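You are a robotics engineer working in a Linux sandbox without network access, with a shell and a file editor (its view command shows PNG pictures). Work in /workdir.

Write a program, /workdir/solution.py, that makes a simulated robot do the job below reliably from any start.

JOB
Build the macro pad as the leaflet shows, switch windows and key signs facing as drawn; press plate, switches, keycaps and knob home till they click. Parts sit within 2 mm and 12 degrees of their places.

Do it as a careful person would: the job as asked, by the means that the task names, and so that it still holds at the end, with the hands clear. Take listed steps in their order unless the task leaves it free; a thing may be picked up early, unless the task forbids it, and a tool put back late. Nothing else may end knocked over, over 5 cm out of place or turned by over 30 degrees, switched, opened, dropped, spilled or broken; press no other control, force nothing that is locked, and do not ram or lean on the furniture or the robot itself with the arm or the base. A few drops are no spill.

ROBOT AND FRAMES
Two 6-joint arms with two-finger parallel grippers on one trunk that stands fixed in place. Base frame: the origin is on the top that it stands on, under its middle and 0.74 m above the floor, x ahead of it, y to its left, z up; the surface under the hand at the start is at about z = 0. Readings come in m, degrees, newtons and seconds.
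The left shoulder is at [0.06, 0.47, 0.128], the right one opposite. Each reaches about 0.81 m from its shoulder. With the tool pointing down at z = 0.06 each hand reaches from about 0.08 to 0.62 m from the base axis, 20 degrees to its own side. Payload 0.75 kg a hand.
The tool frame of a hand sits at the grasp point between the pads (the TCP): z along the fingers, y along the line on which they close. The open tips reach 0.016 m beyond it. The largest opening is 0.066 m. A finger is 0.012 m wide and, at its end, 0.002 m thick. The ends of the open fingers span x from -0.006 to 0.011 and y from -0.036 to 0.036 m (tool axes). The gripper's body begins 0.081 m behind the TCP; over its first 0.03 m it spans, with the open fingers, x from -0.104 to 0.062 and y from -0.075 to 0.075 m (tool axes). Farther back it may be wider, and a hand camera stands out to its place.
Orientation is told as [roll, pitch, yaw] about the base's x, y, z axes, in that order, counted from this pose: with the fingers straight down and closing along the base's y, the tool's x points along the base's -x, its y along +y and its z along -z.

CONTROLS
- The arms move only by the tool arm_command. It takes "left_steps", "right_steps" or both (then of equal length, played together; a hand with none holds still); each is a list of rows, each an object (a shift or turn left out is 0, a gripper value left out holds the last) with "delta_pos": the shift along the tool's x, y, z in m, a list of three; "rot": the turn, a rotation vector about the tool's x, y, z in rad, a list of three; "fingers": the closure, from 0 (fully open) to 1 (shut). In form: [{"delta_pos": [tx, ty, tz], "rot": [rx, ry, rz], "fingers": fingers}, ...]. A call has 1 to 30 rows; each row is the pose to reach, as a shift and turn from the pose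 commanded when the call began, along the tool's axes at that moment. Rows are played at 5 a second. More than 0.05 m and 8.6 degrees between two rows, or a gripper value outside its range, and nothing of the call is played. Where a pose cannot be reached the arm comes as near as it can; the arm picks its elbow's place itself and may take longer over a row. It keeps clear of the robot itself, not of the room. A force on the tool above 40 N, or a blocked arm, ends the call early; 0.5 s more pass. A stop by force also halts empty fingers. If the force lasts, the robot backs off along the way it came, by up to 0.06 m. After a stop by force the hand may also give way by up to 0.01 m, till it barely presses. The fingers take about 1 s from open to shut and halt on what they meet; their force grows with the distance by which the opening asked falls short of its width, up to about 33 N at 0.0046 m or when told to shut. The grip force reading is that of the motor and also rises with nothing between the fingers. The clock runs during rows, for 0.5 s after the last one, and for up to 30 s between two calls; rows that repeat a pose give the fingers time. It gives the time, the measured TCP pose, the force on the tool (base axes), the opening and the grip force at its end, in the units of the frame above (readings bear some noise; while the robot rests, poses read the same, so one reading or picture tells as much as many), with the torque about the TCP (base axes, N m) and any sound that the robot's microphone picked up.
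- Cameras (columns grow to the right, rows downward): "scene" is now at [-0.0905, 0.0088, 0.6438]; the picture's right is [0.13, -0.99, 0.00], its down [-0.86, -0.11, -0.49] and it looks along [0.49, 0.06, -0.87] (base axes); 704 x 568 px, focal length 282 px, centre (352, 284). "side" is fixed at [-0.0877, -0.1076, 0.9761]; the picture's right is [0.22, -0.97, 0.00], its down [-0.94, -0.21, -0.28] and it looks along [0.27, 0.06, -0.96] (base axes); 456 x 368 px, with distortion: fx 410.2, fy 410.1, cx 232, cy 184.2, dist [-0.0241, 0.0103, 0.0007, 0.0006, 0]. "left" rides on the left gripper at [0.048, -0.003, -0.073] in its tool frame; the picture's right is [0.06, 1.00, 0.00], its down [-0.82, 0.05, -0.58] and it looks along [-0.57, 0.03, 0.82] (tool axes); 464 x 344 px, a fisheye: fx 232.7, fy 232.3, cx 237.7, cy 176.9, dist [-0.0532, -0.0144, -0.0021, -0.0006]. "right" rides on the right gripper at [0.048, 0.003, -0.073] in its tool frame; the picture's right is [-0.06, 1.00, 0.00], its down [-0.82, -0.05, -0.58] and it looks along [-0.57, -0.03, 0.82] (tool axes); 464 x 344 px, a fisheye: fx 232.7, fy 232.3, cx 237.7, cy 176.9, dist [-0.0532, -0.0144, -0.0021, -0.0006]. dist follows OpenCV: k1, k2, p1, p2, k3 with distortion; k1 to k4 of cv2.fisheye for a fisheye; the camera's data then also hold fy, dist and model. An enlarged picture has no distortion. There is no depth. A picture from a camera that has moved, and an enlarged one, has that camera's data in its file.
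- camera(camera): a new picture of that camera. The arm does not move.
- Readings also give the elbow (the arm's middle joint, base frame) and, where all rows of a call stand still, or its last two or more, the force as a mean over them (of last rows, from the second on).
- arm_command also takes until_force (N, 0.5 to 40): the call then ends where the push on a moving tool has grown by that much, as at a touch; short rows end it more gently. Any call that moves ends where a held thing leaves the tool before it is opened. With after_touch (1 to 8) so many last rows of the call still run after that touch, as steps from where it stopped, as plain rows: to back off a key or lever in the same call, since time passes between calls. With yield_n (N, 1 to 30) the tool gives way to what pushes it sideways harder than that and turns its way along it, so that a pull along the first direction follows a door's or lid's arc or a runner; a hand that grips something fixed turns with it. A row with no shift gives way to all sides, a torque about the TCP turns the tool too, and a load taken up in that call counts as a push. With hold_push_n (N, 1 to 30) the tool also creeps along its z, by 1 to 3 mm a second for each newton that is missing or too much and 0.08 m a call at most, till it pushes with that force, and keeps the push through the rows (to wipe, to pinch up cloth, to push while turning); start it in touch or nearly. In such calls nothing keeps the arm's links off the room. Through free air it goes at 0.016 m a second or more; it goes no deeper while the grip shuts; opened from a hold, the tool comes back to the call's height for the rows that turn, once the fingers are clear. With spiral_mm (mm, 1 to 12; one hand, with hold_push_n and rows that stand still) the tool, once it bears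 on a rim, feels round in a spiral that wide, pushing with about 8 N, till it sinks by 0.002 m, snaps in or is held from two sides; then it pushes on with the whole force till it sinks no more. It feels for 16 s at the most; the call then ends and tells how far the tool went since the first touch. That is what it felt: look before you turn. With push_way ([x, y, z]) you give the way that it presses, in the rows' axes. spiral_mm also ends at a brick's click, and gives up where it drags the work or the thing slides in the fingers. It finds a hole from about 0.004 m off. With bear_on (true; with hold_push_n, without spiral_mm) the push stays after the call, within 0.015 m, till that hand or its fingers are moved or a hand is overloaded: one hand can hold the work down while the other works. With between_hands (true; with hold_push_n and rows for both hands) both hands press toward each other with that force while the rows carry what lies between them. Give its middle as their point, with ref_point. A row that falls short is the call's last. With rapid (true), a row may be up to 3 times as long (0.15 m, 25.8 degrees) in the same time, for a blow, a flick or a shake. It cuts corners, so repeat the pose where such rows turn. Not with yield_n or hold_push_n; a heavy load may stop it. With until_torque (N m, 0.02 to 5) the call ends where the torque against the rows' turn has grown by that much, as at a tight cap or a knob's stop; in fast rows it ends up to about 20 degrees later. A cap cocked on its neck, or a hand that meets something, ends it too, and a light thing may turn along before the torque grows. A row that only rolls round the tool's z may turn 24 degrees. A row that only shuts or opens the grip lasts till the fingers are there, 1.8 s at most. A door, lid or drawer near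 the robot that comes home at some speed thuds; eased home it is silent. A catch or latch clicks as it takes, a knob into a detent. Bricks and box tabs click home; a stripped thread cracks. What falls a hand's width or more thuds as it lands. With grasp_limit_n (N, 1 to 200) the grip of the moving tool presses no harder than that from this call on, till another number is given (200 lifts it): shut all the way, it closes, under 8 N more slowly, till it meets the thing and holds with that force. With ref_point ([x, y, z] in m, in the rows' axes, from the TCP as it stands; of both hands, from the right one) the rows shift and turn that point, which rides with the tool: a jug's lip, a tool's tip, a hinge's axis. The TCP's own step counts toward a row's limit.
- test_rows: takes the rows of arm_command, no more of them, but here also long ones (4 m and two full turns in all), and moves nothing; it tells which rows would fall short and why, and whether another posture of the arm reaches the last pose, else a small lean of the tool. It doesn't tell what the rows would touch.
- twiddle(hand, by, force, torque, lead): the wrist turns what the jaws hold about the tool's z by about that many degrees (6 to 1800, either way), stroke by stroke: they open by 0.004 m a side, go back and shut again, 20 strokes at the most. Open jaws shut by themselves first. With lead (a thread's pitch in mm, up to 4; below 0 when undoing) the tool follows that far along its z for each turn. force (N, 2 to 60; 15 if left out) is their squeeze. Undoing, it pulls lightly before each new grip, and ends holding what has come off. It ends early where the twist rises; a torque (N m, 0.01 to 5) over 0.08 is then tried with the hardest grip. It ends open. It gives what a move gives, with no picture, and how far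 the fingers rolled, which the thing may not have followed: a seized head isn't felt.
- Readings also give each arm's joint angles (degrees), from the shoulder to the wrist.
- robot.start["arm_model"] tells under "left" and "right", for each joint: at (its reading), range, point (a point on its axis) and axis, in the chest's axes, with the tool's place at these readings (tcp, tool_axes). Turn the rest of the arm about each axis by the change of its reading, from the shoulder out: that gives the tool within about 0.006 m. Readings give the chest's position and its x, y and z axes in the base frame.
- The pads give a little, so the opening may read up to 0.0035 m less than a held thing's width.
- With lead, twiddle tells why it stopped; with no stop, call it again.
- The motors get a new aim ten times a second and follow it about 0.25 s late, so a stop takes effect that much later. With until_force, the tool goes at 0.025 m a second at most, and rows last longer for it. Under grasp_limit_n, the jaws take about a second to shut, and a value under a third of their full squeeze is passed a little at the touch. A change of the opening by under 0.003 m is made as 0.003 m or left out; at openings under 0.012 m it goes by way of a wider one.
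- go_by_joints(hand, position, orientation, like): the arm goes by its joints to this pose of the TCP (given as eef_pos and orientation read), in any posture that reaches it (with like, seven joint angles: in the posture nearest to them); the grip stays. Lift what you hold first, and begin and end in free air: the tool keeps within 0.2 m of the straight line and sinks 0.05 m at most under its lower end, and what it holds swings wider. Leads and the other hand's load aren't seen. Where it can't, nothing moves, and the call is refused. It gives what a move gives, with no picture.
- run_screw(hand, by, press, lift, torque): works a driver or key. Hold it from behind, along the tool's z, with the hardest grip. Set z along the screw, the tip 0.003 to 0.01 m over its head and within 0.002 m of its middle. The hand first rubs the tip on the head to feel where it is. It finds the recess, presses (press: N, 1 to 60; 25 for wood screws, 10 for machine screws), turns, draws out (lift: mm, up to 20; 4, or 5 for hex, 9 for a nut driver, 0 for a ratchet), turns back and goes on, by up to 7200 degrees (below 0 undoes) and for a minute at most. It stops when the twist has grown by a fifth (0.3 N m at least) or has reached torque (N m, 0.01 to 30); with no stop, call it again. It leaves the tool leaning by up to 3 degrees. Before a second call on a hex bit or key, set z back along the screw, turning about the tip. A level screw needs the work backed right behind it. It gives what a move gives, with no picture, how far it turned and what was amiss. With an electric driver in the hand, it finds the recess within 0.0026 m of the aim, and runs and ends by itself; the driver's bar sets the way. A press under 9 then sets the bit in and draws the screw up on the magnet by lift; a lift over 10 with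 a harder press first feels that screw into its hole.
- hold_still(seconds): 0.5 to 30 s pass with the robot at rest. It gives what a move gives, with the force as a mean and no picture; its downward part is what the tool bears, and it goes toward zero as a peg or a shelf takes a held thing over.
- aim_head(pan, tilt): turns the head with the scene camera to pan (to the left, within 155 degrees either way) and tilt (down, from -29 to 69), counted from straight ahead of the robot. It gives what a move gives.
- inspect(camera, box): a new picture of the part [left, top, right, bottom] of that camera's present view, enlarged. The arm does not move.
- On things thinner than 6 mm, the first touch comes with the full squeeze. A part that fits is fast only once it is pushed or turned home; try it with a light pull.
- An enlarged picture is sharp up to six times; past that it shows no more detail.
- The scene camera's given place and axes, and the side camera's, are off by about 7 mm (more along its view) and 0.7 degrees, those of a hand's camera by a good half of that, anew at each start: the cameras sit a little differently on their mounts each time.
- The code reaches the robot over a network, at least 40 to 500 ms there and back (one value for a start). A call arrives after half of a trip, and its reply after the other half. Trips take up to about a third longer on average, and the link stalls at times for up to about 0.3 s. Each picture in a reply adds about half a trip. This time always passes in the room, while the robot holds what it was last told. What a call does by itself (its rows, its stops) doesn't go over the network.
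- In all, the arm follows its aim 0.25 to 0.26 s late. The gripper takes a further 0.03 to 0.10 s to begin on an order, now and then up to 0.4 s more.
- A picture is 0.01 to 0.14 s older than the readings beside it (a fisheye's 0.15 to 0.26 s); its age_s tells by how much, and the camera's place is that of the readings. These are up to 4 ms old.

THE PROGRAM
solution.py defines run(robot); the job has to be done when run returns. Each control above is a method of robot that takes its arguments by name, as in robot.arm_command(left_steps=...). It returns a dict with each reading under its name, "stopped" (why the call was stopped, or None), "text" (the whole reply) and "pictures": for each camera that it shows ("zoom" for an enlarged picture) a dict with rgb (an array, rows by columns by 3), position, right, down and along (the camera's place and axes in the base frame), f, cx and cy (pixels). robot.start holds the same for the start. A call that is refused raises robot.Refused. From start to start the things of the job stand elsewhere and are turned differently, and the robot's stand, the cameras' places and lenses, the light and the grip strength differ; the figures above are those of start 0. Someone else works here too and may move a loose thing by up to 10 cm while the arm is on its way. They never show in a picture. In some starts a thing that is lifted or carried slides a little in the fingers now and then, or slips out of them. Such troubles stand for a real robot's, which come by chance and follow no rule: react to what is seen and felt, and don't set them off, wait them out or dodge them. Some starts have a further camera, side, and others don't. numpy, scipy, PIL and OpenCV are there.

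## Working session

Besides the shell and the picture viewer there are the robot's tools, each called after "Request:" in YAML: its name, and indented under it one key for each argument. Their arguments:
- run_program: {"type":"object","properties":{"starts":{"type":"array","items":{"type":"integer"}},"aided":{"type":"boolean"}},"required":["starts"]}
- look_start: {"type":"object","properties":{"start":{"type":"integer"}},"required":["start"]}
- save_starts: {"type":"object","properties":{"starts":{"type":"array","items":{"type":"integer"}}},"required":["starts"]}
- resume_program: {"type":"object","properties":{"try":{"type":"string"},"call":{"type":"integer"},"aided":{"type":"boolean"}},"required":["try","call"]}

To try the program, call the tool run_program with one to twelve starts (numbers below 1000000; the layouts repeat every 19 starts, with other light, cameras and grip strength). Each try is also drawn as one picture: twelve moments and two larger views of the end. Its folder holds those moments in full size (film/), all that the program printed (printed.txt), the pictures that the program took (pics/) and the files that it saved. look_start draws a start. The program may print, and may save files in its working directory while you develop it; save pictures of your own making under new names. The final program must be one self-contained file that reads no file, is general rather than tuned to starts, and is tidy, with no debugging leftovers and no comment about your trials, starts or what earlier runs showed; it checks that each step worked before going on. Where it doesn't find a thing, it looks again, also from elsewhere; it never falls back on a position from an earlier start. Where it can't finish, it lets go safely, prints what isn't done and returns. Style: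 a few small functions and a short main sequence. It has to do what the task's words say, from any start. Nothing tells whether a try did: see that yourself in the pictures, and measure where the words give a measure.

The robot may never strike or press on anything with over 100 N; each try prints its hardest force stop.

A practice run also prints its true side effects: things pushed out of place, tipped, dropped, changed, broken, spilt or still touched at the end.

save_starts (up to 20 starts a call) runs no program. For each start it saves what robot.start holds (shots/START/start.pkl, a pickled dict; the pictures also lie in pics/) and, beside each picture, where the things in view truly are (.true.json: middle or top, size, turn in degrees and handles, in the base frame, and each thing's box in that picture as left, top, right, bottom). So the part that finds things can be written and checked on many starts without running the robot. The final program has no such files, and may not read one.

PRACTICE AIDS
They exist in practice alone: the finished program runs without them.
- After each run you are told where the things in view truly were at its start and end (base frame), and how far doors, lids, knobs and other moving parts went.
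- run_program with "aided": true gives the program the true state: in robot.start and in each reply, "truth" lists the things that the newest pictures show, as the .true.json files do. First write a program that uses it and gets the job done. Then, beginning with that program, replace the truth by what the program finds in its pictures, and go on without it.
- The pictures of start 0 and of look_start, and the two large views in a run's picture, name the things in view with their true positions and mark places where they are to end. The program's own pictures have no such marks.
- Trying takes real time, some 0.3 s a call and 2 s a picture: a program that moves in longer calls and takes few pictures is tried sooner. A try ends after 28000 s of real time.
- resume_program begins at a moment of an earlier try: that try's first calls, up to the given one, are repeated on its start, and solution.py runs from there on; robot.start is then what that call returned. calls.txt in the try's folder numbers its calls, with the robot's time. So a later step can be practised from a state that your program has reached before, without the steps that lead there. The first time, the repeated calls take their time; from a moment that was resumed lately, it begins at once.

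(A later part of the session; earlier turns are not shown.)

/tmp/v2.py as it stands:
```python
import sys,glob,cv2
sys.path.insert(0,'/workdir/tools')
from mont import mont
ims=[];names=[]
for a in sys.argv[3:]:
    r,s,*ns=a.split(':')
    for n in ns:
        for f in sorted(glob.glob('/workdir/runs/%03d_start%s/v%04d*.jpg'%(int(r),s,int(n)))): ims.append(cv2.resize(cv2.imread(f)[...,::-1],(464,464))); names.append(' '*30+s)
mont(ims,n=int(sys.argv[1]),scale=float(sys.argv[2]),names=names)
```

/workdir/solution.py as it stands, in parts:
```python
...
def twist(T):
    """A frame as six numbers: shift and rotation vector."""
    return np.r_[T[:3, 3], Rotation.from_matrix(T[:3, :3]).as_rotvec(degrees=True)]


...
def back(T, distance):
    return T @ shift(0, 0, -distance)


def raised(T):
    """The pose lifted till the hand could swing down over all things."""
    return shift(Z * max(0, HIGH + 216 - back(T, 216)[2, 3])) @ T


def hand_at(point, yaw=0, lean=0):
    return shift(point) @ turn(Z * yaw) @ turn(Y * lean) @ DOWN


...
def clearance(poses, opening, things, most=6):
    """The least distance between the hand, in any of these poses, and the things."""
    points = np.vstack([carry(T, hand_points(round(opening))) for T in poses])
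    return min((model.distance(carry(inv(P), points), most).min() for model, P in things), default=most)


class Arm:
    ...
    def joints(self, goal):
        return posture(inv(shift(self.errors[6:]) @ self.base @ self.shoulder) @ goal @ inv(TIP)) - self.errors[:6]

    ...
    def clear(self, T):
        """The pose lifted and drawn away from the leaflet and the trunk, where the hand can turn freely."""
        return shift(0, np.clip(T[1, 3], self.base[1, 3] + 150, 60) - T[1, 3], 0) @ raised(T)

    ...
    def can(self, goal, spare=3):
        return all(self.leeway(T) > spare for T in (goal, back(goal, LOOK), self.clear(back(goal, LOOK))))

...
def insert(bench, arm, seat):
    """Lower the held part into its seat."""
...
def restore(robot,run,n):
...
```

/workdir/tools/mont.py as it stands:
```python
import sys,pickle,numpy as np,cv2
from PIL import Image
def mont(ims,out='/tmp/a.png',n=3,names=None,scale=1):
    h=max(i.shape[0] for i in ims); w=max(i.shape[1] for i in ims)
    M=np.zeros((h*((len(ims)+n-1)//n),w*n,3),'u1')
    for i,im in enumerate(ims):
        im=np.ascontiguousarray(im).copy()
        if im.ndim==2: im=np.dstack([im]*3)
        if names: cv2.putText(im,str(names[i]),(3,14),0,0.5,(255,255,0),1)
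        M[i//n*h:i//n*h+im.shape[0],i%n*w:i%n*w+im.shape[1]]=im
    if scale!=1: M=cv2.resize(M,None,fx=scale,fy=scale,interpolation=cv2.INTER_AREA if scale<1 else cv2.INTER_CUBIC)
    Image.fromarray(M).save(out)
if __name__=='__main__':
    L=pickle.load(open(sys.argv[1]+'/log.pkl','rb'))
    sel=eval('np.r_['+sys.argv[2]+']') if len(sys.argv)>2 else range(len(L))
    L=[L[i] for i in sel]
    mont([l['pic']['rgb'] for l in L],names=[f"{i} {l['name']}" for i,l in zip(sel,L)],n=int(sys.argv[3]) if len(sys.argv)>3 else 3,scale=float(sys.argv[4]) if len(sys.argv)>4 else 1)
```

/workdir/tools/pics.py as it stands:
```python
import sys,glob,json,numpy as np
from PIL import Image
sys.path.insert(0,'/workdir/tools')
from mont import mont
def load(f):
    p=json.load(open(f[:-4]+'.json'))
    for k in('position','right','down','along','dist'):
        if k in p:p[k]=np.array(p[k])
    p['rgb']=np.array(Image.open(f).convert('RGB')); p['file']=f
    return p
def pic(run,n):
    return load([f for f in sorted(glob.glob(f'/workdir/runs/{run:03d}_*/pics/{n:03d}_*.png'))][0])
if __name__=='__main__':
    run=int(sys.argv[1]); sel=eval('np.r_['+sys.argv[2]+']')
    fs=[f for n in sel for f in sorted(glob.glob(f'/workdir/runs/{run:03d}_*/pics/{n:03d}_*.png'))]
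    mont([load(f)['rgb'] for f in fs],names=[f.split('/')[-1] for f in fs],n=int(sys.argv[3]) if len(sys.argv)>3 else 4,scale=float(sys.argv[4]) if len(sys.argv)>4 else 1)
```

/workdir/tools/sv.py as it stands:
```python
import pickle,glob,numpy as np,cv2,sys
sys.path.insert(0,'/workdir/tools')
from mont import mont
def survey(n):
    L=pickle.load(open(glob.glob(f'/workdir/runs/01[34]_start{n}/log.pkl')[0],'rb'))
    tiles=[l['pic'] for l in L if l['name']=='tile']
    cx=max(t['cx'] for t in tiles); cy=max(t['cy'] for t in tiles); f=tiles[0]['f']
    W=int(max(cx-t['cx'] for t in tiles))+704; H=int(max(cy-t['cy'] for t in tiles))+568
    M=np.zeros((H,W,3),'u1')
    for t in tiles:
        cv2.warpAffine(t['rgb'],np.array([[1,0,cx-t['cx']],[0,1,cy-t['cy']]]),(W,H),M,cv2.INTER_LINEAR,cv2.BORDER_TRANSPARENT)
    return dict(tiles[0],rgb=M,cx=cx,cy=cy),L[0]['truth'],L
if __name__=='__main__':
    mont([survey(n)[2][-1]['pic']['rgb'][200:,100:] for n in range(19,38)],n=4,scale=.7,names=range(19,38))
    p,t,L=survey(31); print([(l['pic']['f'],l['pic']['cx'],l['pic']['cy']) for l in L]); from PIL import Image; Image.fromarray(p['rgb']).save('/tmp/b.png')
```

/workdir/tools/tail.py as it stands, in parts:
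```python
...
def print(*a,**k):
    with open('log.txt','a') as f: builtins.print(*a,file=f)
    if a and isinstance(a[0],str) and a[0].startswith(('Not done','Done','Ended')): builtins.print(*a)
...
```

View /tmp/a.png

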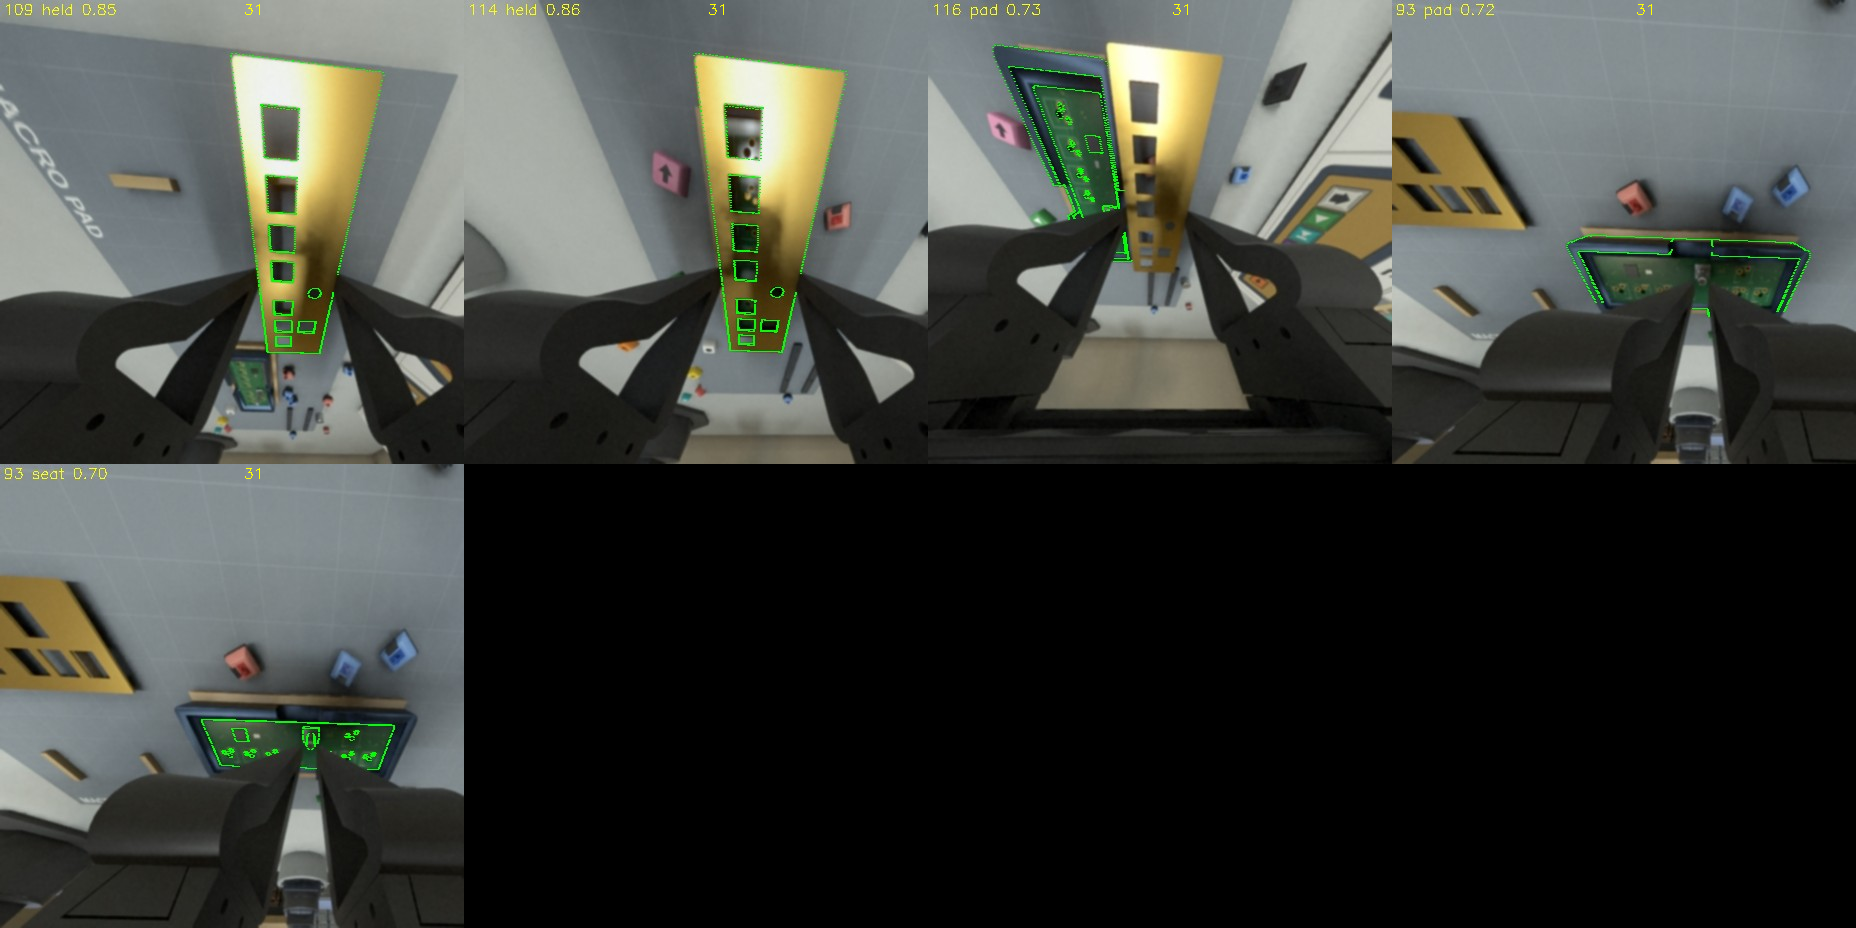

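```bash
cd /workdir; for s in 24 20; do echo "== $s"; sed -n '/=== step 0/,$p' runs/031_start$s/log.txt | head -34 | cut -c1-170; done; sed -n 50,66p runs/031_start24/calls.txt
```

```text
== 24
=== step 0 board attempt 0 call 41
    44 left scan [-210. -130.  -13.] board 0.65 [-209. -132.  -12.] t9;
    44 grip 10 left lean 9 in part 0
    48 again [-0.34 -0.57  0.02  0.37  0.44 -0.14] 0.72 t9
    48 grip 3 left lean 9 in part 0
      settled 1 [-0.28 -0.46  0.25  0.17 -0.14  0.16]
    miss [-0.51  0.01  0.46] [-0.1 -1.2  1.6]
    55 held [-0.37 -0.17 -0.89 -1.04 -0.53 -0.2 ] 0.75 w 4.8
    60 held [ 0.22 -0.2   0.44  1.71  0.36  0.2 ] 0.86 w 4.6
    62 pad [-1.34  0.58 -0.07 -0.02] 0.71
board: the hand does not get there
=== step 0 board attempt 1 call 68
    70 set down [-209.59 -132.    -21.13   10.15   -1.37   13.27] tilt 10
    76 landed tip [-204.74 -121.64   -4.69] F [ 1.2 -0.4 -3.2] w 0.0 t 159 stopped in row 3 (left hand): F; the commanded pos
    miss [ 1.28  1.95 -5.45]
    84 left scan [-210. -134.  -12.] board 0.61 [-221.  -89.   -3.] t16;
    84 grip 15 left lean 16 in part 0
    88 again [-0.35 -0.51  0.64 -0.66  0.7  -0.3 ] 0.66 t17
    88 grip 5 left lean 17 in part 0
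      settled 1 [ 0.1   0.4   0.35 -0.2  -0.02 -0.07]
    miss [ 0.04  0.64 -0.56] [ 0.6 -0.5  1.8]
    93 bad grip tip [-214.29  -76.72   -6.01] F [-0.3  0.8  1.4] w 0.0 t 190 
board: the fingers do not close on it
=== step 0 board attempt 2 call 94
    100 left scan [-221.  -90.   -2.]
    102 left scan [-221.  -90.   -2.] board 0.68 [-222.  -90.   -3.] t17;
    102 grip 15 left lean 17 in part 0
    106 again [-0.05 -0.28  0.26  0.11  0.19  0.01] 0.69 t17
    106 grip 5 left lean 17 in part 0
      settled 1 [-0.6  -0.02 -0.18 -0.27  0.22 -0.01]
    miss [-0.21 -0.26  0.32] [ 0.2 -0.1  2. ]
    111 bad grip tip [-215.    -77.11   -6.99] F [ 0.4 -0.6  1.6] w 0.0 t 228 
board: the fingers do not close on it
=== step 0 board attempt 3 call 112
== 20
=== step 0 board attempt 0 call 41
    44 left scan [-202. -111.  -11.] board 0.72 [-203. -112.  -10.] t8;
    44 grip 11 left lean 8 in part 0
    48 again [-0.42  0.72  0.66 -1.17 -0.54  0.08] 0.77 t7
    48 grip 2 left lean 7 in part 0
      settled 1 [-0.38 -0.88  0.45 -0.14 -0.03 -0.21]
    miss [-0.86  0.03 -0.03] [ 0.3 -0.3  2.4]
    55 held [-0.26 -0.26  0.31  0.63  0.06 -0.71] 0.77 w 5.8
    60 held [-0.    0.33  0.71 -0.81 -0.39 -0.01] 0.79 w 5.8
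    62 pad [-0.52 -0.79 -0.21  0.02] 0.67
board: the hand does not get there
=== step 0 board attempt 1 call 68
    70 set down [-202.14 -111.27  -16.65    4.29    5.47  -71.22] tilt 7
    76 landed tip [-187.95 -117.14  -12.12] F [ 1.2 -1.6  3.4] w 5.8 t 145 stopped in row 4 (left hand): F; the commanded pos
    miss [0.48 0.46 1.39]
    84 left scan [-202. -112.   -8.] board 0.72 [-202. -111.  -11.] t8;
    84 grip 11 left lean 8 in part 0
    88 again [ 0.29  1.11  0.08 -0.58  0.    0.03] 0.75 t8
    88 grip 2 left lean 8 in part 0
      settled 1 [-0.05  0.14  0.15  0.02  0.08 -0.05]
    miss [-0.05 -0.37 -0.23] [-0.1 -0.8  2.1]
    95 held [ 0.07  0.11  0.61 -0.69  0.06 -0.05] 0.78 w 5.8
    100 held [-0.67 -0.54  1.08  3.78 -0.48 -0.05] 0.78 w 5.8
    102 pad [-0.85  9.95  6.06 -1.11] 0.54
      settled 8 [-0.5  -0.1  -1.13  0.08 -0.05  0.02]
    119 reach tip [ 9.96 11.82  5.48] F [-2.2  4.7 -0.5] w 5.8 t 199 stopped in row 6 (left hand): F; the commanded pos
    part off [-0.17 -0.26  4.78  0.24 -0.29 -0.03]
    120 spiral tip [10.9   9.54  0.64] F [  0.  -12.8  10.1] w 5.8 t 217  the left tool went since the first touch: [-0.0008, -0.0001, -0.0009]
    part off [ 0.34 -2.04 -0.29 -0.82 -2.76 -3.3 ]
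    121 push tip [10.84  9.57  0.64] F [  0.2 -13.1  11.2] w 5.8 t 220 
    part off [ 0.29 -2.01 -0.33 -0.72 -2.86 -3.3 ]
    125 pad [-0.45  0.05  0.48 -0.21] 0.60
    125 seated [-12.94 -19.61 -10.62  -0.45  -0.46   1.08] off 27.3 0.78 clicks 0
board: it is not in its seat
50 124.0 s go_by_joints
51 125.5 s arm_command
52 126.6 s go_by_joints
53 128.1 s arm_command
54 129.3 s go_by_joints
55 129.6 s inspect
56 132.4 s go_by_joints
57 134.9 s go_by_joints
58 136.0 s go_by_joints
59 137.1 s go_by_joints
60 137.5 s inspect
61 140.7 s go_by_joints
62 141.0 s inspect
63 142.9 s go_by_joints
64 144.0 s go_by_joints
65 145.1 s go_by_joints
66 146.2 s go_by_joints
```

```bash
cd /workdir; cat runs/031_start31/printed.txt | head; python3 - <<'E'
import cv2,glob
print(sorted(glob.glob('/workdir/runs/031_start31/film/*')))
im=cv2.imread('/workdir/runs/031_start31/film.png'); print(im.shape)
E
```

```text
Not done: the plate could not be fitted. Still to be fitted: plate, red switch, blue switch, white cap, green cap, teal cap, purple cap, red cap, yellow cap, orange cap, pink cap, knob
Ended 1 calls 156 cpu 99
['/workdir/runs/031_start31/film/00_0s.png', '/workdir/runs/031_start31/film/01_42s.png', '/workdir/runs/031_start31/film/02_53s.png', '/workdir/runs/031_start31/film/03_72s.png', '/workdir/runs/031_start31/film/04_86s.png', '/workdir/runs/031_start31/film/05_111s.png', '/workdir/runs/031_start31/film/06_127s.png', '/workdir/runs/031_start31/film/07_168s.png', '/workdir/runs/031_start31/film/08_197s.png', '/workdir/runs/031_start31/film/09_235s.png', '/workdir/runs/031_start31/film/10_261s.png', '/workdir/runs/031_start31/film/11_278s.png']
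(1000, 1280, 3)
```

```bash
cd /workdir; diff old/src5/f_arm.py src/f_arm.py; diff old/src5/h_job.py src/h_job.py | head -150
```

```text
139c139
<         """Correct the camera's place on the hand by the look of the open fingers."""
---
>         """Correct the camera's place on the hand by the look of the open fingers; tells whether they were seen."""
141,144c141,146
<         seen, score = view.seek(fingers(round(self.opening, 1)), [self.tip], 10, reaches=(6, 4, 2, 1, .5), slack=(5, .01))
<         if score < .6:
<             raise Trouble("the fingers are not seen")
<         self.eye = inv(seen) @ view.pose
---
>         guesses = [shift(view.pose[:3, 2] * d) @ self.tip for d in range(-20, 21, 4)]
>         seen, score = view.seek(fingers(round(self.opening, 1)), guesses, 12, reaches=(6, 4, 2, 1, .5), slack=(5, .01))
>         print('    fingers', twist(inv(self.tip) @ seen)[:3], '%.2f' % score)  #D
>         if score > .6:
>             self.eye = inv(seen) @ view.pose
>         return score > .6
14c14,19
< def check_grip(arm):
---
> def fits(arm, name):
>     """Whether the shut fingers stand as far apart as that part is wide."""
>     return -3.5 < arm.opening - kind(name).width < 1.5
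> 
> 
> def check_grip(bench, arm):
17c22
<     if not -4.5 < arm.opening - kind(name).width < 1.5:
---
>     if not fits(arm, name):
20,24c25,29
<     view = arm.look(carry(T, model.middle), 130 if name in FLAT else 40)
<     seen, score = view.seek(model, [T] if name in FLAT else quarters(T), 5, [hand], 2, slack=(3, 2))
<     show(view, 'held %.2f' % score, (model, seen, [hand]))  #D
<     print('   ', CALLS[0], 'held', twist(inv(T) @ seen), '%.2f' % score, 'w %.1f' % arm.opening)  #D
<     if score < .35:
---
>     view = arm.look(carry(T, model.middle), 120 if name in FLAT else 40)
>     seen = refit(view, Part(name, T, 1), 5, [hand, *bench.ground])
>     show(view, 'held %.2f' % seen.score, (*seen.thing, [hand]))  #D
>     print('   ', CALLS[0], 'held', twist(inv(T) @ seen.pose), '%.2f' % seen.score, 'w %.1f' % arm.opening)  #D
>     if seen.score < (.6 if name in FLAT else SURE):
26c31
<     arm.held.pose = inv(arm.tip) @ seen
---
>     arm.held.pose = inv(arm.tip) @ seen.pose
57a63,65
>     for deeper in (0, 1, 2):
>         if (short := -(inv(goal) @ arm.tip)[2, 3]) > .7:
>             arm.move(back(goal, -deeper - short / 2))
59a68,71
>     if not fits(arm, part.name):
>         said(arm, 'bad grip')  #D
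>         arm.grip(kind(part.name).width + 8)
>         raise Trouble("the fingers do not close on it")
64c76
<     check_grip(arm)
---
>     check_grip(bench, arm)
76,77c88,89
< def set_down(bench, arm, seat):
<     """Put the held part on a free spot, as upright as the hand can, where it is easy to take again."""
---
> def resting_place(bench, arm, seat):
>     """A hand pose that puts the held part on a free spot, as upright as may be, where it is easy to take again."""
79c91
<     for spot, yaw in product(bench.free_spots(held), bench.dice.permutation(range(0, 360, 45))):
---
>     for spot, yaw in product(bench.free_spots(), bench.dice.permutation(range(0, 360, 45))):
83,86c95
<             part = Part(held.name, T @ held.pose, 1)
<             if part.name in SMALL:
<                 part.pose = shift(part.middle) @ rest_near(part.name, part.pose) @ shift(-part.middle) @ part.pose
<             options.append((bench.choose_grip(part, seat)[0], T, part))
---
>             options.append((bench.choose_grip(toppled(Part(held.name, T @ held.pose, 1)), seat)[0], T))
91,92c100,107
<     _, goal, part = min(options, key=lambda option: option[0])
<     print('   ', CALLS[0], 'set down', twist(part.pose), 'tilt %.0f' % angle(part.pose[:3, 2], Z), np.array([o[0] for o in options]))  #D
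---
>     return min(options, key=lambda option: option[0])[1]
> 
> 
> def set_down(bench, arm, seat):
>     """Put the held part down; a flat one goes back to where it was taken."""
>     goal = bench.tried[-1] if arm.held.name in FLAT else resting_place(bench, arm, seat)
>     part = toppled(Part(arm.held.name, goal @ arm.held.pose, 1))
>     print('   ', CALLS[0], 'set down', twist(part.pose), 'tilt %.0f' % angle(part.pose[:3, 2], Z))  #D
94c109
<     arm.settle(shift(7 * Z) @ goal, 2)
---
>     arm.move(shift(11 * Z) @ goal)
120c135
<     for _ in range(4):
---
>     for aside in (60, -60, 60, -60):
122c137,141
<         check_grip(arm)
---
>         check_grip(bench, arm)
>         if bench.strain(arm, arm.held.name, inv(arm.held.pose), seat) > 70:
>             raise Trouble("it has shifted in the fingers")
>         if arm.held.name in FLAT:
>             arm.move(shift(aside * Y) @ over(part.entry + 8))
146c165
<     return score > .45 and off < 4.5
---
>     return score > .55 and off < (6 if name in FLAT else 3)
169,171d187
<         if arm.held and arm.opening < kind(arm.held.name).width / 2:
<             near = [x for x in (-55, 0, 55) if length(arm.tip[:2, 3] - (x, 0)) < 120 and arm.held.name in SMALL]
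<             arm.held, bench.lost = None, [bench.under(point) for point in (arm.tip[:3, 3], *((x, 0) for x in near))]
175c191,196
<             set_down(bench, arm, seat)
---
>             arm.grip(0)
>             if arm.opening > 1.2:
>                 set_down(bench, arm, seat)
>             else:
>                 near = [(x, 0) for x in (-55, 0, 55) if length(arm.tip[:2, 3] - (x, 0)) < 120 and arm.held.name in SMALL]
>                 arm.held, bench.lost = None, [bench.under(point) for point in (arm.tip[:3, 3], *near)]
186c207
<             arm = bench.lost and bench.hover(seat[:3, 3], 35)
---
>             arm = any(length(point - seat[:3, 3]) < 25 for point in bench.lost) and bench.hover(seat[:3, 3], 35)
203a225,250
> 
> 
> def withdraw(bench):
>     """Lower whatever is still held till it touches, let go of it, and take the hands away."""
>     for arm in bench.arms:
>         if arm.held:
>             arm.reach(shift(Z * (TABLE - arm.tip[2, 3])) @ arm.tip, 3)
>             let_go(arm)
>     bench.park()
> 
> 
> def run(robot):
>     bench = Bench(robot)
>     try:
>         bench.find_case()
>         for arm in reversed(bench.arms):
>             bench.calibrate(arm)
>         for name, seat in STEPS:
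>             checkpoint(bench)  #D
>             install(bench, name, seat)
>     except (Trouble, robot.Refused) as trouble:
>         print(f"Not done: {trouble}. Still to be fitted: {', '.join(bench.wanted)}")
>     try:
>         withdraw(bench)
>     except (Trouble, robot.Refused) as trouble:
>         print(f"Not done: the hands are not clear: {trouble}")
```

```bash
cd /workdir; python3 /tmp/v2.py 4 1 31:24:60:62 31:20:62:102:125 31:19:63:65; ls runs/031_start24/pics | head -5
```

```text
000_left.json
000_left.png
000_right.json
000_right.png
000_scene.json
```

View /tmp/a.png

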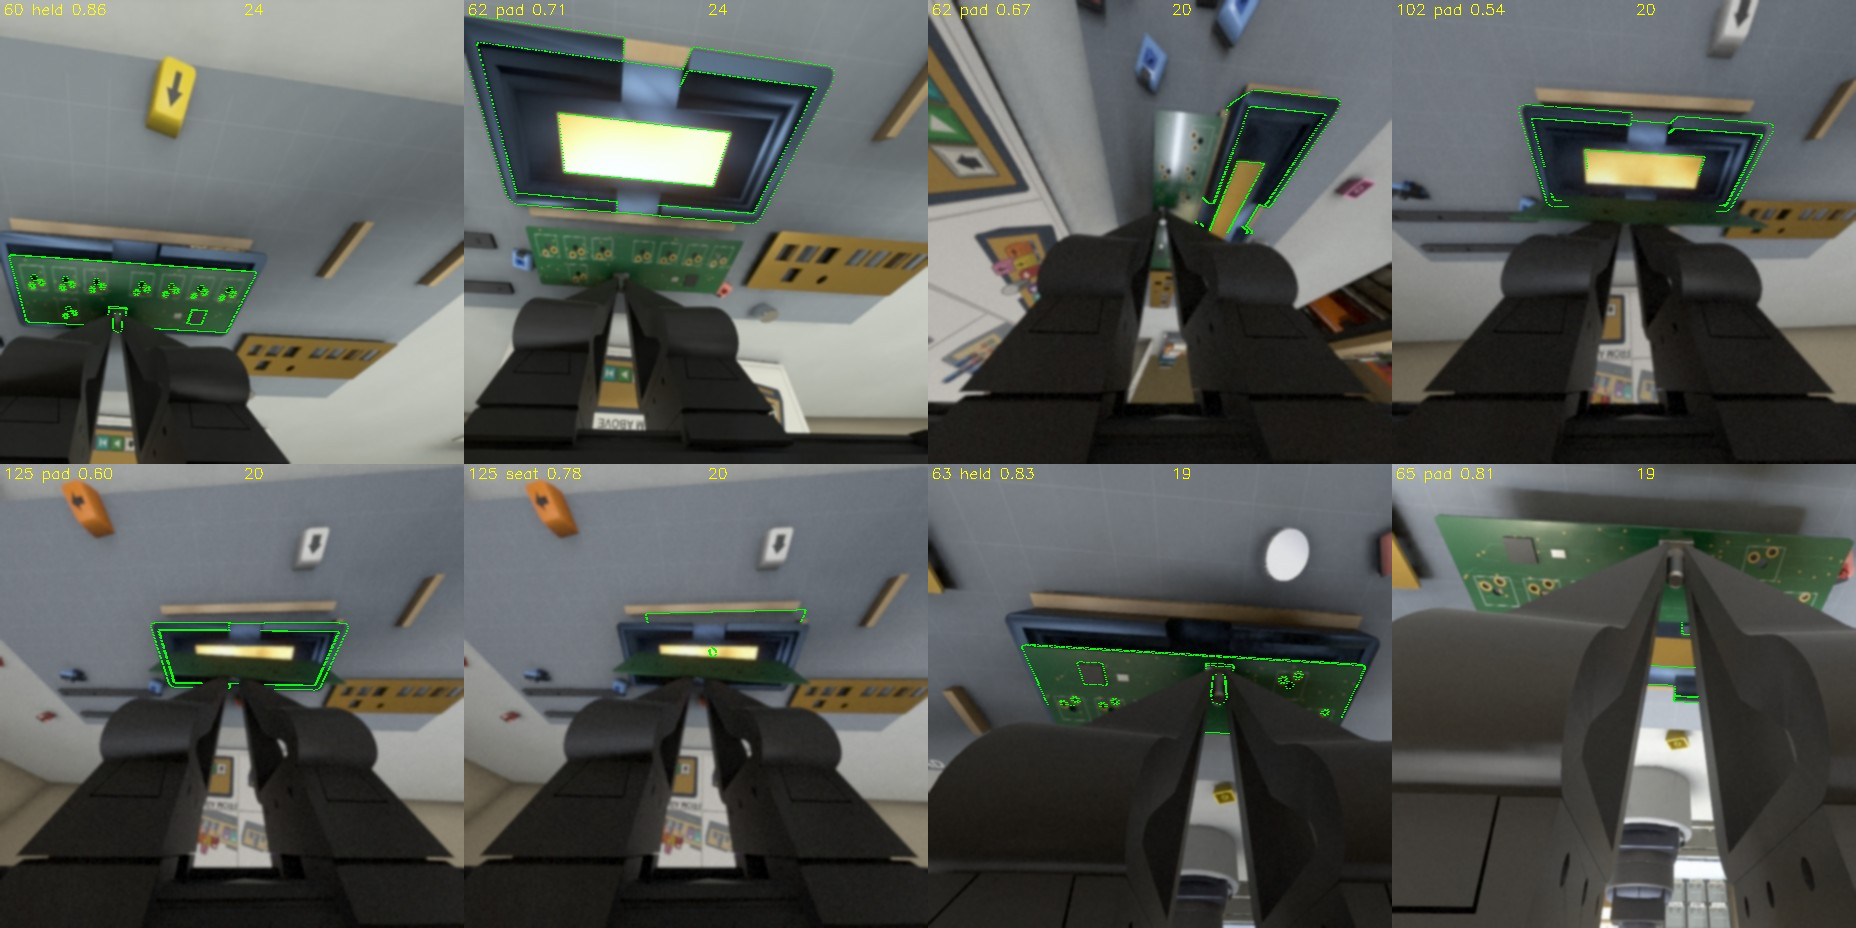

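```bash
cd /workdir; sed -n '/=== step 10 /,$p' runs/031_start23/log.txt | grep -v "scan \[[^]]*\]$" | cut -c1-230 | head -70
```

```text
=== step 10 white cap attempt 0 call 1025
survey red cap 0.85 [338. -91.]; green cap 0.82 [219. -49.]; teal cap 0.80 [275.   2.]; orange cap 0.80 [ 33. -58.]; yellow cap 0.76 [  72. -160.]; purple cap 0.75 [236.   2.]; knob 0.57 [ 230. -128.]; pink cap 0.46 [   2. -124.];
    1041 left scan [ 12. 113. -12.] knob 0.53 [ 13. 113. -12.] t0; knob 0.35 [-27.  83. -10.] t90;
    1046 left scan [ -11. -120.  -20.] pink cap 0.67 [   4. -125.  -24.] t180;
    1050 left scan [   2. -124.  -24.] pink cap 0.69 [   3. -123.  -24.] t179;
    1081 left scan [-241. -100.  -10.] knob 0.38 [-279.  -96.  -10.] t90;
   STOP 1086 go_by_joints stopped (right hand): the arm was blocked; the commanded pose is now the measured one
white cap: stopped (right hand): the arm was blocked; the commanded pose is now the measured one
=== step 10 white cap attempt 1 call 1086
survey red cap 0.85 [338. -91.]; green cap 0.82 [219. -49.]; teal cap 0.80 [275.   2.]; orange cap 0.80 [ 33. -58.]; yellow cap 0.76 [  72. -160.]; purple cap 0.75 [236.   2.]; knob 0.56 [ 230. -128.]; pink cap 0.46 [   2. -124.];
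    1100 left scan [ 12. 113. -12.] knob 0.58 [ 13. 113. -12.] t0; knob 0.40 [-26.  83. -10.] t90;
    1105 left scan [ -11. -120.  -20.] pink cap 0.66 [   4. -125.  -24.] t179;
    1109 left scan [   2. -124.  -24.] pink cap 0.69 [   3. -124.  -24.] t179;
   STOP 1148 go_by_joints stopped (right hand): the arm was blocked; the commanded pose is now the measured one
white cap: stopped (right hand): the arm was blocked; the commanded pose is now the measured one
=== step 10 white cap attempt 2 call 1148
survey red cap 0.85 [338. -91.]; green cap 0.82 [218. -49.]; orange cap 0.80 [ 33. -58.]; teal cap 0.80 [276.   2.]; yellow cap 0.76 [  72. -160.]; purple cap 0.75 [236.   2.]; knob 0.56 [ 230. -128.]; pink cap 0.46 [   2. -124.];
    1162 left scan [ 12. 113. -12.] knob 0.39 [ 13. 111. -12.] t0;
    1167 left scan [  -1. -116.  -20.] pink cap 0.82 [   4. -123.  -24.] t179;
    1171 left scan [   2. -124.  -24.] pink cap 0.62 [   4. -123.  -24.] t179;
    1199 left scan [-228. -100.  -11.] knob 0.35 [-275.  -97.  -10.] t90;
    1203 left scan [-247.   45.  -10.] knob 0.36 [-227.   24.  -10.] t90;
    1208 left scan [-246.   67.   -7.] knob 0.34 [-249.   41.  -10.] t90;
    1212 left scan [-242. -100.  -11.] knob 0.34 [-279.  -89.  -10.] t90;
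   STOP 1216 go_by_joints stopped (right hand): the arm was blocked (upper arm on something outside); the commanded pose is now the measured one
white cap: stopped (right hand): the arm was blocked (upper arm on something outside); the commanded pose is now the measured one
=== step 10 white cap attempt 3 call 1216
survey red cap 0.85 [338. -91.]; green cap 0.82 [219. -49.]; teal cap 0.80 [275.   2.]; orange cap 0.79 [-34. -59.]; yellow cap 0.76 [  72. -160.]; purple cap 0.75 [236.   2.]; knob 0.57 [ 230. -128.]; pink cap 0.45 [   2. -124.];
    1230 left scan [ 12. 113. -12.] knob 0.56 [ 13. 113. -12.] t0;
    1235 left scan [ -11. -120.  -20.] knob 0.40 [   3. -125.  -20.] t90;
    1239 left scan [   2. -124.  -24.] pink cap 0.64 [   4. -124.  -24.] t179;
    1263 left scan [-229. -100.  -10.] knob 0.36 [-275.  -97.  -10.] t90; white cap 0.33 [-214.  -98.   -9.] t72;
    1275 left scan [-242. -100.  -11.] knob 0.39 [-274.  -95.  -10.] t90;
   STOP 1279 go_by_joints stopped (right hand): the arm was blocked (upper arm on something outside); the commanded pose is now the measured one
white cap: stopped (right hand): the arm was blocked (upper arm on something outside); the commanded pose is now the measured one
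=== step 10 white cap attempt 4 call 1279
survey red cap 0.85 [338. -91.]; green cap 0.82 [219. -49.]; teal cap 0.80 [275.   2.]; orange cap 0.79 [-34. -59.]; yellow cap 0.76 [  72. -160.]; purple cap 0.75 [236.   2.]; knob 0.57 [ 232. -131.]; pink cap 0.46 [   2. -124.];
    1293 left scan [ 12. 113. -12.] knob 0.57 [ 13. 112. -12.] t0;
    1298 left scan [  -2. -116.  -20.] pink cap 0.67 [   3. -123.  -24.] t180;
    1302 left scan [   2. -124.  -24.] pink cap 0.80 [   4. -124.  -24.] t179;
    1328 left scan [-228. -100.  -10.] knob 0.36 [-277.  -96.  -10.] t90;
    1340 left scan [-241. -100.  -10.] knob 0.35 [-280.  -93.  -10.] t90;
   STOP 1344 go_by_joints stopped (right hand): the arm was blocked; the commanded pose is now the measured one
white cap: stopped (right hand): the arm was blocked; the commanded pose is now the measured one
=== step 10 white cap attempt 5 call 1344
survey red cap 0.85 [338. -91.]; green cap 0.82 [219. -49.]; teal cap 0.80 [275.   2.]; orange cap 0.79 [-34. -59.]; yellow cap 0.76 [  72. -160.]; purple cap 0.75 [236.   2.]; knob 0.56 [ 230. -128.]; pink cap 0.45 [   3. -124.];
    1358 left scan [ 12. 113. -12.] knob 0.57 [ 13. 112. -12.] t0;
    1363 left scan [   3. -124.  -24.] pink cap 0.63 [   3. -124.  -24.] t180;
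    1373 left scan [-225.  -55.  -10.] knob 0.36 [-221.  -92.  -10.] t90;
    1384 left scan [-229. -100.  -10.] knob 0.35 [-278.  -96.  -10.] t90;
    1396 left scan [-241. -100.  -10.] knob 0.36 [-280.  -97.  -10.] t90;
   STOP 1400 go_by_joints stopped (right hand): the arm was blocked; the commanded pose is now the measured one
white cap: stopped (right hand): the arm was blocked; the commanded pose is now the measured one
=== step 10 white cap attempt 6 call 1400
survey red cap 0.85 [338. -91.]; green cap 0.82 [218. -49.]; teal cap 0.80 [275.   2.]; orange cap 0.79 [-34. -59.]; yellow cap 0.76 [  72. -160.]; purple cap 0.75 [236.   2.]; knob 0.56 [ 230. -128.]; pink cap 0.46 [   2. -124.];
    1414 left scan [ 12. 113. -12.] knob 0.45 [ 13. 111. -12.] t0;
    1419 left scan [ -11. -120.  -20.] knob 0.45 [   4. -125.  -20.] t90;
    1423 left scan [   2. -124.  -24.] pink cap 0.63 [   3. -123.  -24.] t179;
    1430 left scan [-139.   66.  -10.] knob 0.34 [-146.   43.  -10.] t90;
    1450 left scan [-229. -100.  -10.] knob 0.41 [-271.  -93.  -10.] t90;
   STOP 1466 go_by_joints stopped (right hand): the arm was blocked (upper arm on something outside); the commanded pose is now the measured one
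white cap: stopped (right hand): the arm was blocked (upper arm on something outside); the commanded pose is now the measured one
=== step 10 white cap attempt 7 call 1466
survey red cap 0.85 [338. -91.]; green cap 0.82 [219. -49.]; teal cap 0.80 [275.   2.]; orange cap 0.79 [-34. -59.]; yellow cap 0.76 [  72. -160.]; purple cap 0.75 [236.   2.]; knob 0.56 [ 230. -128.]; pink cap 0.45 [   2. -124.];
    1480 left scan [ 12. 113. -12.] knob 0.62 [ 14. 112. -12.] t0;
    1485 left scan [   2. -124.  -24.] pink cap 0.76 [   4. -125.  -24.] t177;
    1511 left scan [-246.   43.  -10.] knob 0.34 [-271.   22.  -10.] t90;
    1519 left scan [-242. -100.  -11.] knob 0.39 [-279.  -96.  -10.] t90;
   STOP 1523 go_by_joints stopped (right hand): the arm was blocked (upper arm on something outside); the commanded pose is now the measured one
white cap: stopped (right hand): the arm was blocked (upper arm on something outside); the commanded pose is now the measured one
```

```bash
cd /workdir; python3 tools/sum.py 31 60 nostats | sed -n '/^32/,/^33/p' | grep -v "STOP@" | cut -c1-110;  python3 tools/sum.py 31 60 nostats | sed -n '/^23/,/^24/p' | grep -v "STOP@"| cut -c1-110
```

```text
32 ['Done 19 calls 1695 cpu 666'] {'survey': 5, 'scan': 44, 'set': 9, 'spiral': 17}
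      0:the hand does not get there@65
      1:stopped (left hand): the held thing left the tool; the comma@144
      1:stopped (left hand): the held thing left the tool; the comma@183
      4:it is not in its seat@331
      6:the hand does not get there@465
      6:it does not go in@563
      9:stopped (left hand): the held thing left the tool; the comma@795
      9:it does not go in@953
      9:heard: pop@1006
      12:REFUSED@1103 REFUSED 1103 go_by_joints it found no way there
      12:REFUSED@1104 REFUSED 1104 go_by_joints it found no way there
      12:REFUSED@1110 REFUSED 1110 go_by_joints it found no way there
      12:REFUSED@1116 REFUSED 1116 go_by_joints it found no way there
      12:REFUSED@1118 REFUSED 1118 go_by_joints it found no way there
      12:REFUSED@1119 REFUSED 1119 go_by_joints it found no way there
      12:REFUSED@1120 REFUSED 1120 go_by_joints it found no way there
      12:REFUSED@1121 REFUSED 1121 go_by_joints it found no way there
      12:REFUSED@1122 REFUSED 1122 go_by_joints it found no way there
      12:REFUSED@1123 REFUSED 1123 go_by_joints it found no way there
      12:the hand does not get there@1117
      12:REFUSED@1129 REFUSED 1129 go_by_joints it found no way there
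      12:REFUSED@1130 REFUSED 1130 go_by_joints it found no way there
      12:REFUSED@1136 REFUSED 1136 go_by_joints it found no way there
      12:REFUSED@1139 REFUSED 1139 go_by_joints it found no way there
      12:REFUSED@1142 REFUSED 1142 go_by_joints it found no way there
      12:REFUSED@1145 REFUSED 1145 go_by_joints it found no way there
      12:REFUSED@1147 REFUSED 1147 go_by_joints it found no way there
      12:REFUSED@1148 REFUSED 1148 go_by_joints it found no way there
      12:REFUSED@1149 REFUSED 1149 go_by_joints it found no way there
      12:REFUSED@1150 REFUSED 1150 go_by_joints it found no way there
      12:REFUSED@1151 REFUSED 1151 go_by_joints it found no way there
      12:REFUSED@1152 REFUSED 1152 go_by_joints it found no way there
      12:the hand does not get there@1146
      12:REFUSED@1157 REFUSED 1157 go_by_joints it found no way there
      12:REFUSED@1158 REFUSED 1158 go_by_joints it found no way there
      12:REFUSED@1164 REFUSED 1164 go_by_joints it found no way there
      12:REFUSED@1178 REFUSED 1178 go_by_joints it found no way there
      15:it is not in its seat@1384
      15:it has not clicked@1400
      ... 43
33 ['Not done: the plate could not be fitted. Still to be fitted: plate, red switch, blue switch, white cap, g
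23 ['Not done: the white cap could not be fitted. Still to be fitted: white cap, green cap, teal cap, purple c
      0:it is not in its seat@86
      3:it does not go in@247
      5:it is not where it was seen@436
      5:it is not where it was seen@450
      5:it is not where it was seen@529
      6:something is in the fingers' way@652
      6:something is in the fingers' way@681
      10:stopped (right hand): the arm was blocked; the commanded pos@1081
      10:stopped (right hand): the arm was blocked; the commanded pos@1144
      10:stopped (right hand): the arm was blocked (upper arm on some@1212
      10:stopped (right hand): the arm was blocked (upper arm on some@1275
      10:stopped (right hand): the arm was blocked; the commanded pos@1340
      10:stopped (right hand): the arm was blocked; the commanded pos@1396
      10:stopped (right hand): the arm was blocked (upper arm on some@1462
      10:stopped (right hand): the arm was blocked (upper arm on some@1519
      ... 23
24 ['Not done: the board could not be fitted. Still to be fitted: board, plate, red switch, blue switch, white
```

```bash
cd /workdir; cat tools/dev.py | head -40; ls runs/031_start23/state*; cat > /tmp/t1.py <<'E'
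import sys; sys.path.insert(0,'/workdir')
import os; os.chdir('/tmp')
from solution import *
import builtins; print=builtins.print
class R:
    Refused=Exception
B=restore(R(),'031_start23',1025)
print(twist(B.arms[0].base))
for arm in B.arms:
  print(arm.hand,arm.q,arm.tip[:3,3])
  for yaw in range(0,360,45):
    T=back(hand_at((230,-128,-23),yaw,0),45)
    print(arm.hand,yaw,arm.can(T),clearance([T,raised(T)],66,B.standing,15),arm.joints(T),arm.joints(arm.clear(T)))
E
python3 /tmp/t1.py
```

```text
import sys,pickle,time,glob; sys.path.insert(0,'/workdir/tools')
for f in sorted(glob.glob('/workdir/src/*.py')): exec(compile(open(f).read(),f,'exec'))
from pics import pic, load, mont
from PIL import Image
np.set_printoptions(precision=2,suppress=True,linewidth=170)
def draw(view,model,T,others=(),s=2,crop=230,more=()):
    im=cv2.resize((255*np.clip(view.soft@np.linalg.inv(OPPONENT),0,1)**1.4).astype('u1'),None,fx=s,fy=s,interpolation=cv2.INTER_CUBIC)
    for m,t,col in [*[(m,t,(255,0,255)) for m,t in more],(model,T,(0,255,0))]:
        Q,n,c=view.outline(m,t,[o for o in others if o[0] is not m]); uv=view.pixels(carry(t,Q))
        for u in uv:
            u=np.round((u+.5)*s-.5).astype(int); im[max(u[1],0):u[1]+2,max(u[0],0):u[0]+2]=col
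    if crop:
        c=np.clip((view.pixels(carry(T,model.middle))*s).astype(int),0,(view.size*s).astype(int)); r=crop
        im=cv2.copyMakeBorder(im,r,r,r,r,0)[c[1]:c[1]+2*r,c[0]:c[0]+2*r]
    return im
def tune(build,par,data,free,deltas=(.3,.15,.07),**kw):
    """data: list of [view,key,T,others]"""
    def score(p,keep=False):
        tot=0; Ms={}
        for i,d in enumerate(data):
            if d[1] not in Ms: Ms[d[1]]=build(d[1],p)
            T,q=d[0].fit(Ms[d[1]],d[2],d[3] if len(d)>3 else (),reaches=(.5,),**kw); tot+=q
            if keep:d[2]=T
        return tot/len(data)
    for dl in deltas:
        score(par,True); best=score(par)
        for k in free:
            for s in(1,-1):
                moved=False
                for _ in range(5):
                    p=dict(par); p[k]=round(p[k]+s*dl,2); q=score(p)
                    if q>best+1e-4: best=q; par.update(p); moved=True
                    else: break
                if moved: break
        print(dl,round(best,3),{k:par[k] for k in free},flush=True)
    score(par,True)
from sv import survey as _sv
def bench(n):
    """mosaic view in the pad frame, truth in the pad frame, log"""
    p,t,L=_sv(n); v=View(p,inv(pickle.load(open('/workdir/tools/J.pkl','rb'))[n]))
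runs/031_start23/state0033.pkl
runs/031_start23/state0091.pkl
runs/031_start23/state0145.pkl
runs/031_start23/state0190.pkl
runs/031_start23/state0303.pkl
runs/031_start23/state0367.pkl
runs/031_start23/state0620.pkl
runs/031_start23/state0747.pkl
runs/031_start23/state0825.pkl
runs/031_start23/state0917.pkl
runs/031_start23/state1025.pkl
runs/031_start23/state1526.pkl
[ 100.85 -292.72  -29.5    -0.     -0.     89.85]
left [-59.56  26.4   83.12  -1.67  69.78 120.8 ] [41.48  9.75 22.44]
left 0 False 15.0 [-79.88  60.18  22.31  -1.92  97.65  10.65] [-79.88  57.27  22.31  -1.92 100.56  10.65]
left 45 False 15.0 [-79.67  60.17  22.31  -1.92  97.66 -34.14] [-79.67  57.26  22.31  -1.92 100.57 -34.14]
left 90 False 15.0 [-79.56  60.13  22.31  -1.92  97.7  -79.02] [-79.56  57.21  22.31  -1.92 100.62 -79.02]
left 135 False 15.0 [ -79.6    60.09   22.31   -1.92   97.74 -124.07] [ -79.6    57.16   22.31   -1.92  100.67 -124.07]
left 180 False 15.0 [ -79.79   60.06   22.31   -1.92   97.77 -169.25] [ -79.79   57.12   22.31   -1.92  100.71 -169.25]
left 225 False 15.0 [-80.    60.07  22.31  -1.92  97.76 145.54] [-80.    57.14  22.31  -1.92 100.69 145.54]
left 270 False 15.0 [-80.12  60.11  22.31  -1.92  97.72 100.42] [-80.12  57.19  22.31  -1.92 100.64 100.42]
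left 315 False 15.0 [-80.07  60.16  22.31  -1.92  97.67  55.47] [-80.07  57.24  22.31  -1.92 100.59  55.47]
right [ -0.87 -32.15 115.8    4.07  95.56   5.54] [571.38 -36.43 204.3 ]
right 0 True 15.0 [ 71.42   5.91 114.45   3.94  60.74 167.4 ] [ 71.42   3.12 111.11   3.94  66.87 167.4 ]
right 45 True 15.0 [ 71.14   6.15 114.11   3.94  60.83 122.12] [ 71.14   3.38 110.78   3.94  66.94 122.12]
right 90 True 15.0 [ 71.11   6.53 113.59   3.94  60.97  77.08] [ 71.11   3.77 110.26   3.94  67.06  77.08]
right 135 True 15.0 [ 71.34   6.83 113.19   3.94  61.08  32.32] [ 71.34   4.08 109.86   3.94  67.16  32.32]
right 180 True 15.0 [ 71.7    6.86 113.14   3.94  61.1  -12.32] [ 71.7    4.11 109.81   3.94  67.17 -12.32]
right 225 True 15.0 [ 71.99   6.62 113.47   3.94  61.   -57.04] [ 71.99   3.86 110.15   3.94  67.09 -57.04]
right 270 True 15.0 [  72.02    6.24  113.99    3.94   60.86 -102.  ] [  72.02    3.47  110.66    3.94   66.97 -102.  ]
right 315 True 15.0 [  71.79    5.95  114.4     3.94   60.75 -147.23] [  71.79    3.16  111.06    3.94   66.88 -147.23]
```

```bash
cd /workdir; ls runs/031_start23/film; sed -n 1080,1100p runs/031_start23/calls.txt; grep -n "blocked" runs/031_start2[12]/log.txt | head -5; grep -B3 "STOP 609" runs/031_start21/log.txt; grep -B3 "STOP 1085" runs/031_start22/log.txt; grep -B3 "STOP 586" runs/031_start33/log.txt; grep -B3 "STOP 799" runs/031_start28/log.txt
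```

```text
00_0s.png
01_80s.png
02_175s.png
03_273s.png
04_540s.png
05_850s.png
06_1161s.png
07_1429s.png
08_1954s.png
09_2413s.png
10_3140s.png
11_3180s.png
1080 1946.6 s go_by_joints
1081 1946.9 s inspect
1082 1954.3 s go_by_joints
1083 1955.2 s go_by_joints
1084 1957.1 s go_by_joints
1085 1958.9 s arm_command
1086 1960.7 s go_by_joints
1087 1961.7 s go_by_joints
1088 1962.7 s go_by_joints
1089 1964.3 s go_by_joints
1090 1964.6 s inspect
1091 1965.0 s inspect
1092 1965.4 s inspect
1093 1965.8 s inspect
1094 1966.2 s inspect
1095 1966.7 s inspect
1096 1998.5 s go_by_joints
1097 2000.1 s go_by_joints
1098 2001.3 s go_by_joints
1099 2002.3 s go_by_joints
1100 2002.6 s inspect
runs/031_start21/log.txt:142:   STOP 609 go_by_joints stopped (right hand): the arm was blocked (upper arm on something outside); the commanded pose is now the measured one
runs/031_start21/log.txt:143:plate: stopped (right hand): the arm was blocked (upper arm on something outside); the commanded pose is now the measured one
runs/031_start21/log.txt:233:   STOP 1098 go_by_joints stopped (right hand): the arm was blocked (upper arm on something outside); the commanded pose is now the measured one
runs/031_start21/log.txt:234:plate: stopped (right hand): the arm was blocked (upper arm on something outside); the commanded pose is now the measured one
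runs/031_start21/log.txt:325:   STOP 1597 go_by_joints stopped (right hand): the arm was blocked (upper arm on something outside); the commanded pose is now the measured one
    599 right scan [350.   0. -24.]
    602 right scan [350. -70. -24.]
    606 right scan [350.  70. -24.]
   STOP 609 go_by_joints stopped (right hand): the arm was blocked (upper arm on something outside); the commanded pose is now the measured one
    1075 right scan [350.   0. -24.]
    1078 right scan [350. -70. -24.]
    1082 right scan [350.  70. -24.]
   STOP 1085 go_by_joints stopped (right hand): the arm was blocked (upper arm on something outside); the commanded pose is now the measured one
    568 right scan [350. 140. -24.]
    575 left scan [-280. -280.  -24.]
    583 right scan [ 280. -280.  -24.]
   STOP 586 go_by_joints stopped (right hand): the arm was blocked (upper arm on something outside); the commanded pose is now the measured one
    782 right scan [350. 140. -24.]
    789 left scan [-280. -280.  -24.]
    796 right scan [ 280. -280.  -24.]
   STOP 799 go_by_joints stopped (right hand): the arm was blocked (upper arm on something outside); the commanded pose is now the measured one
```

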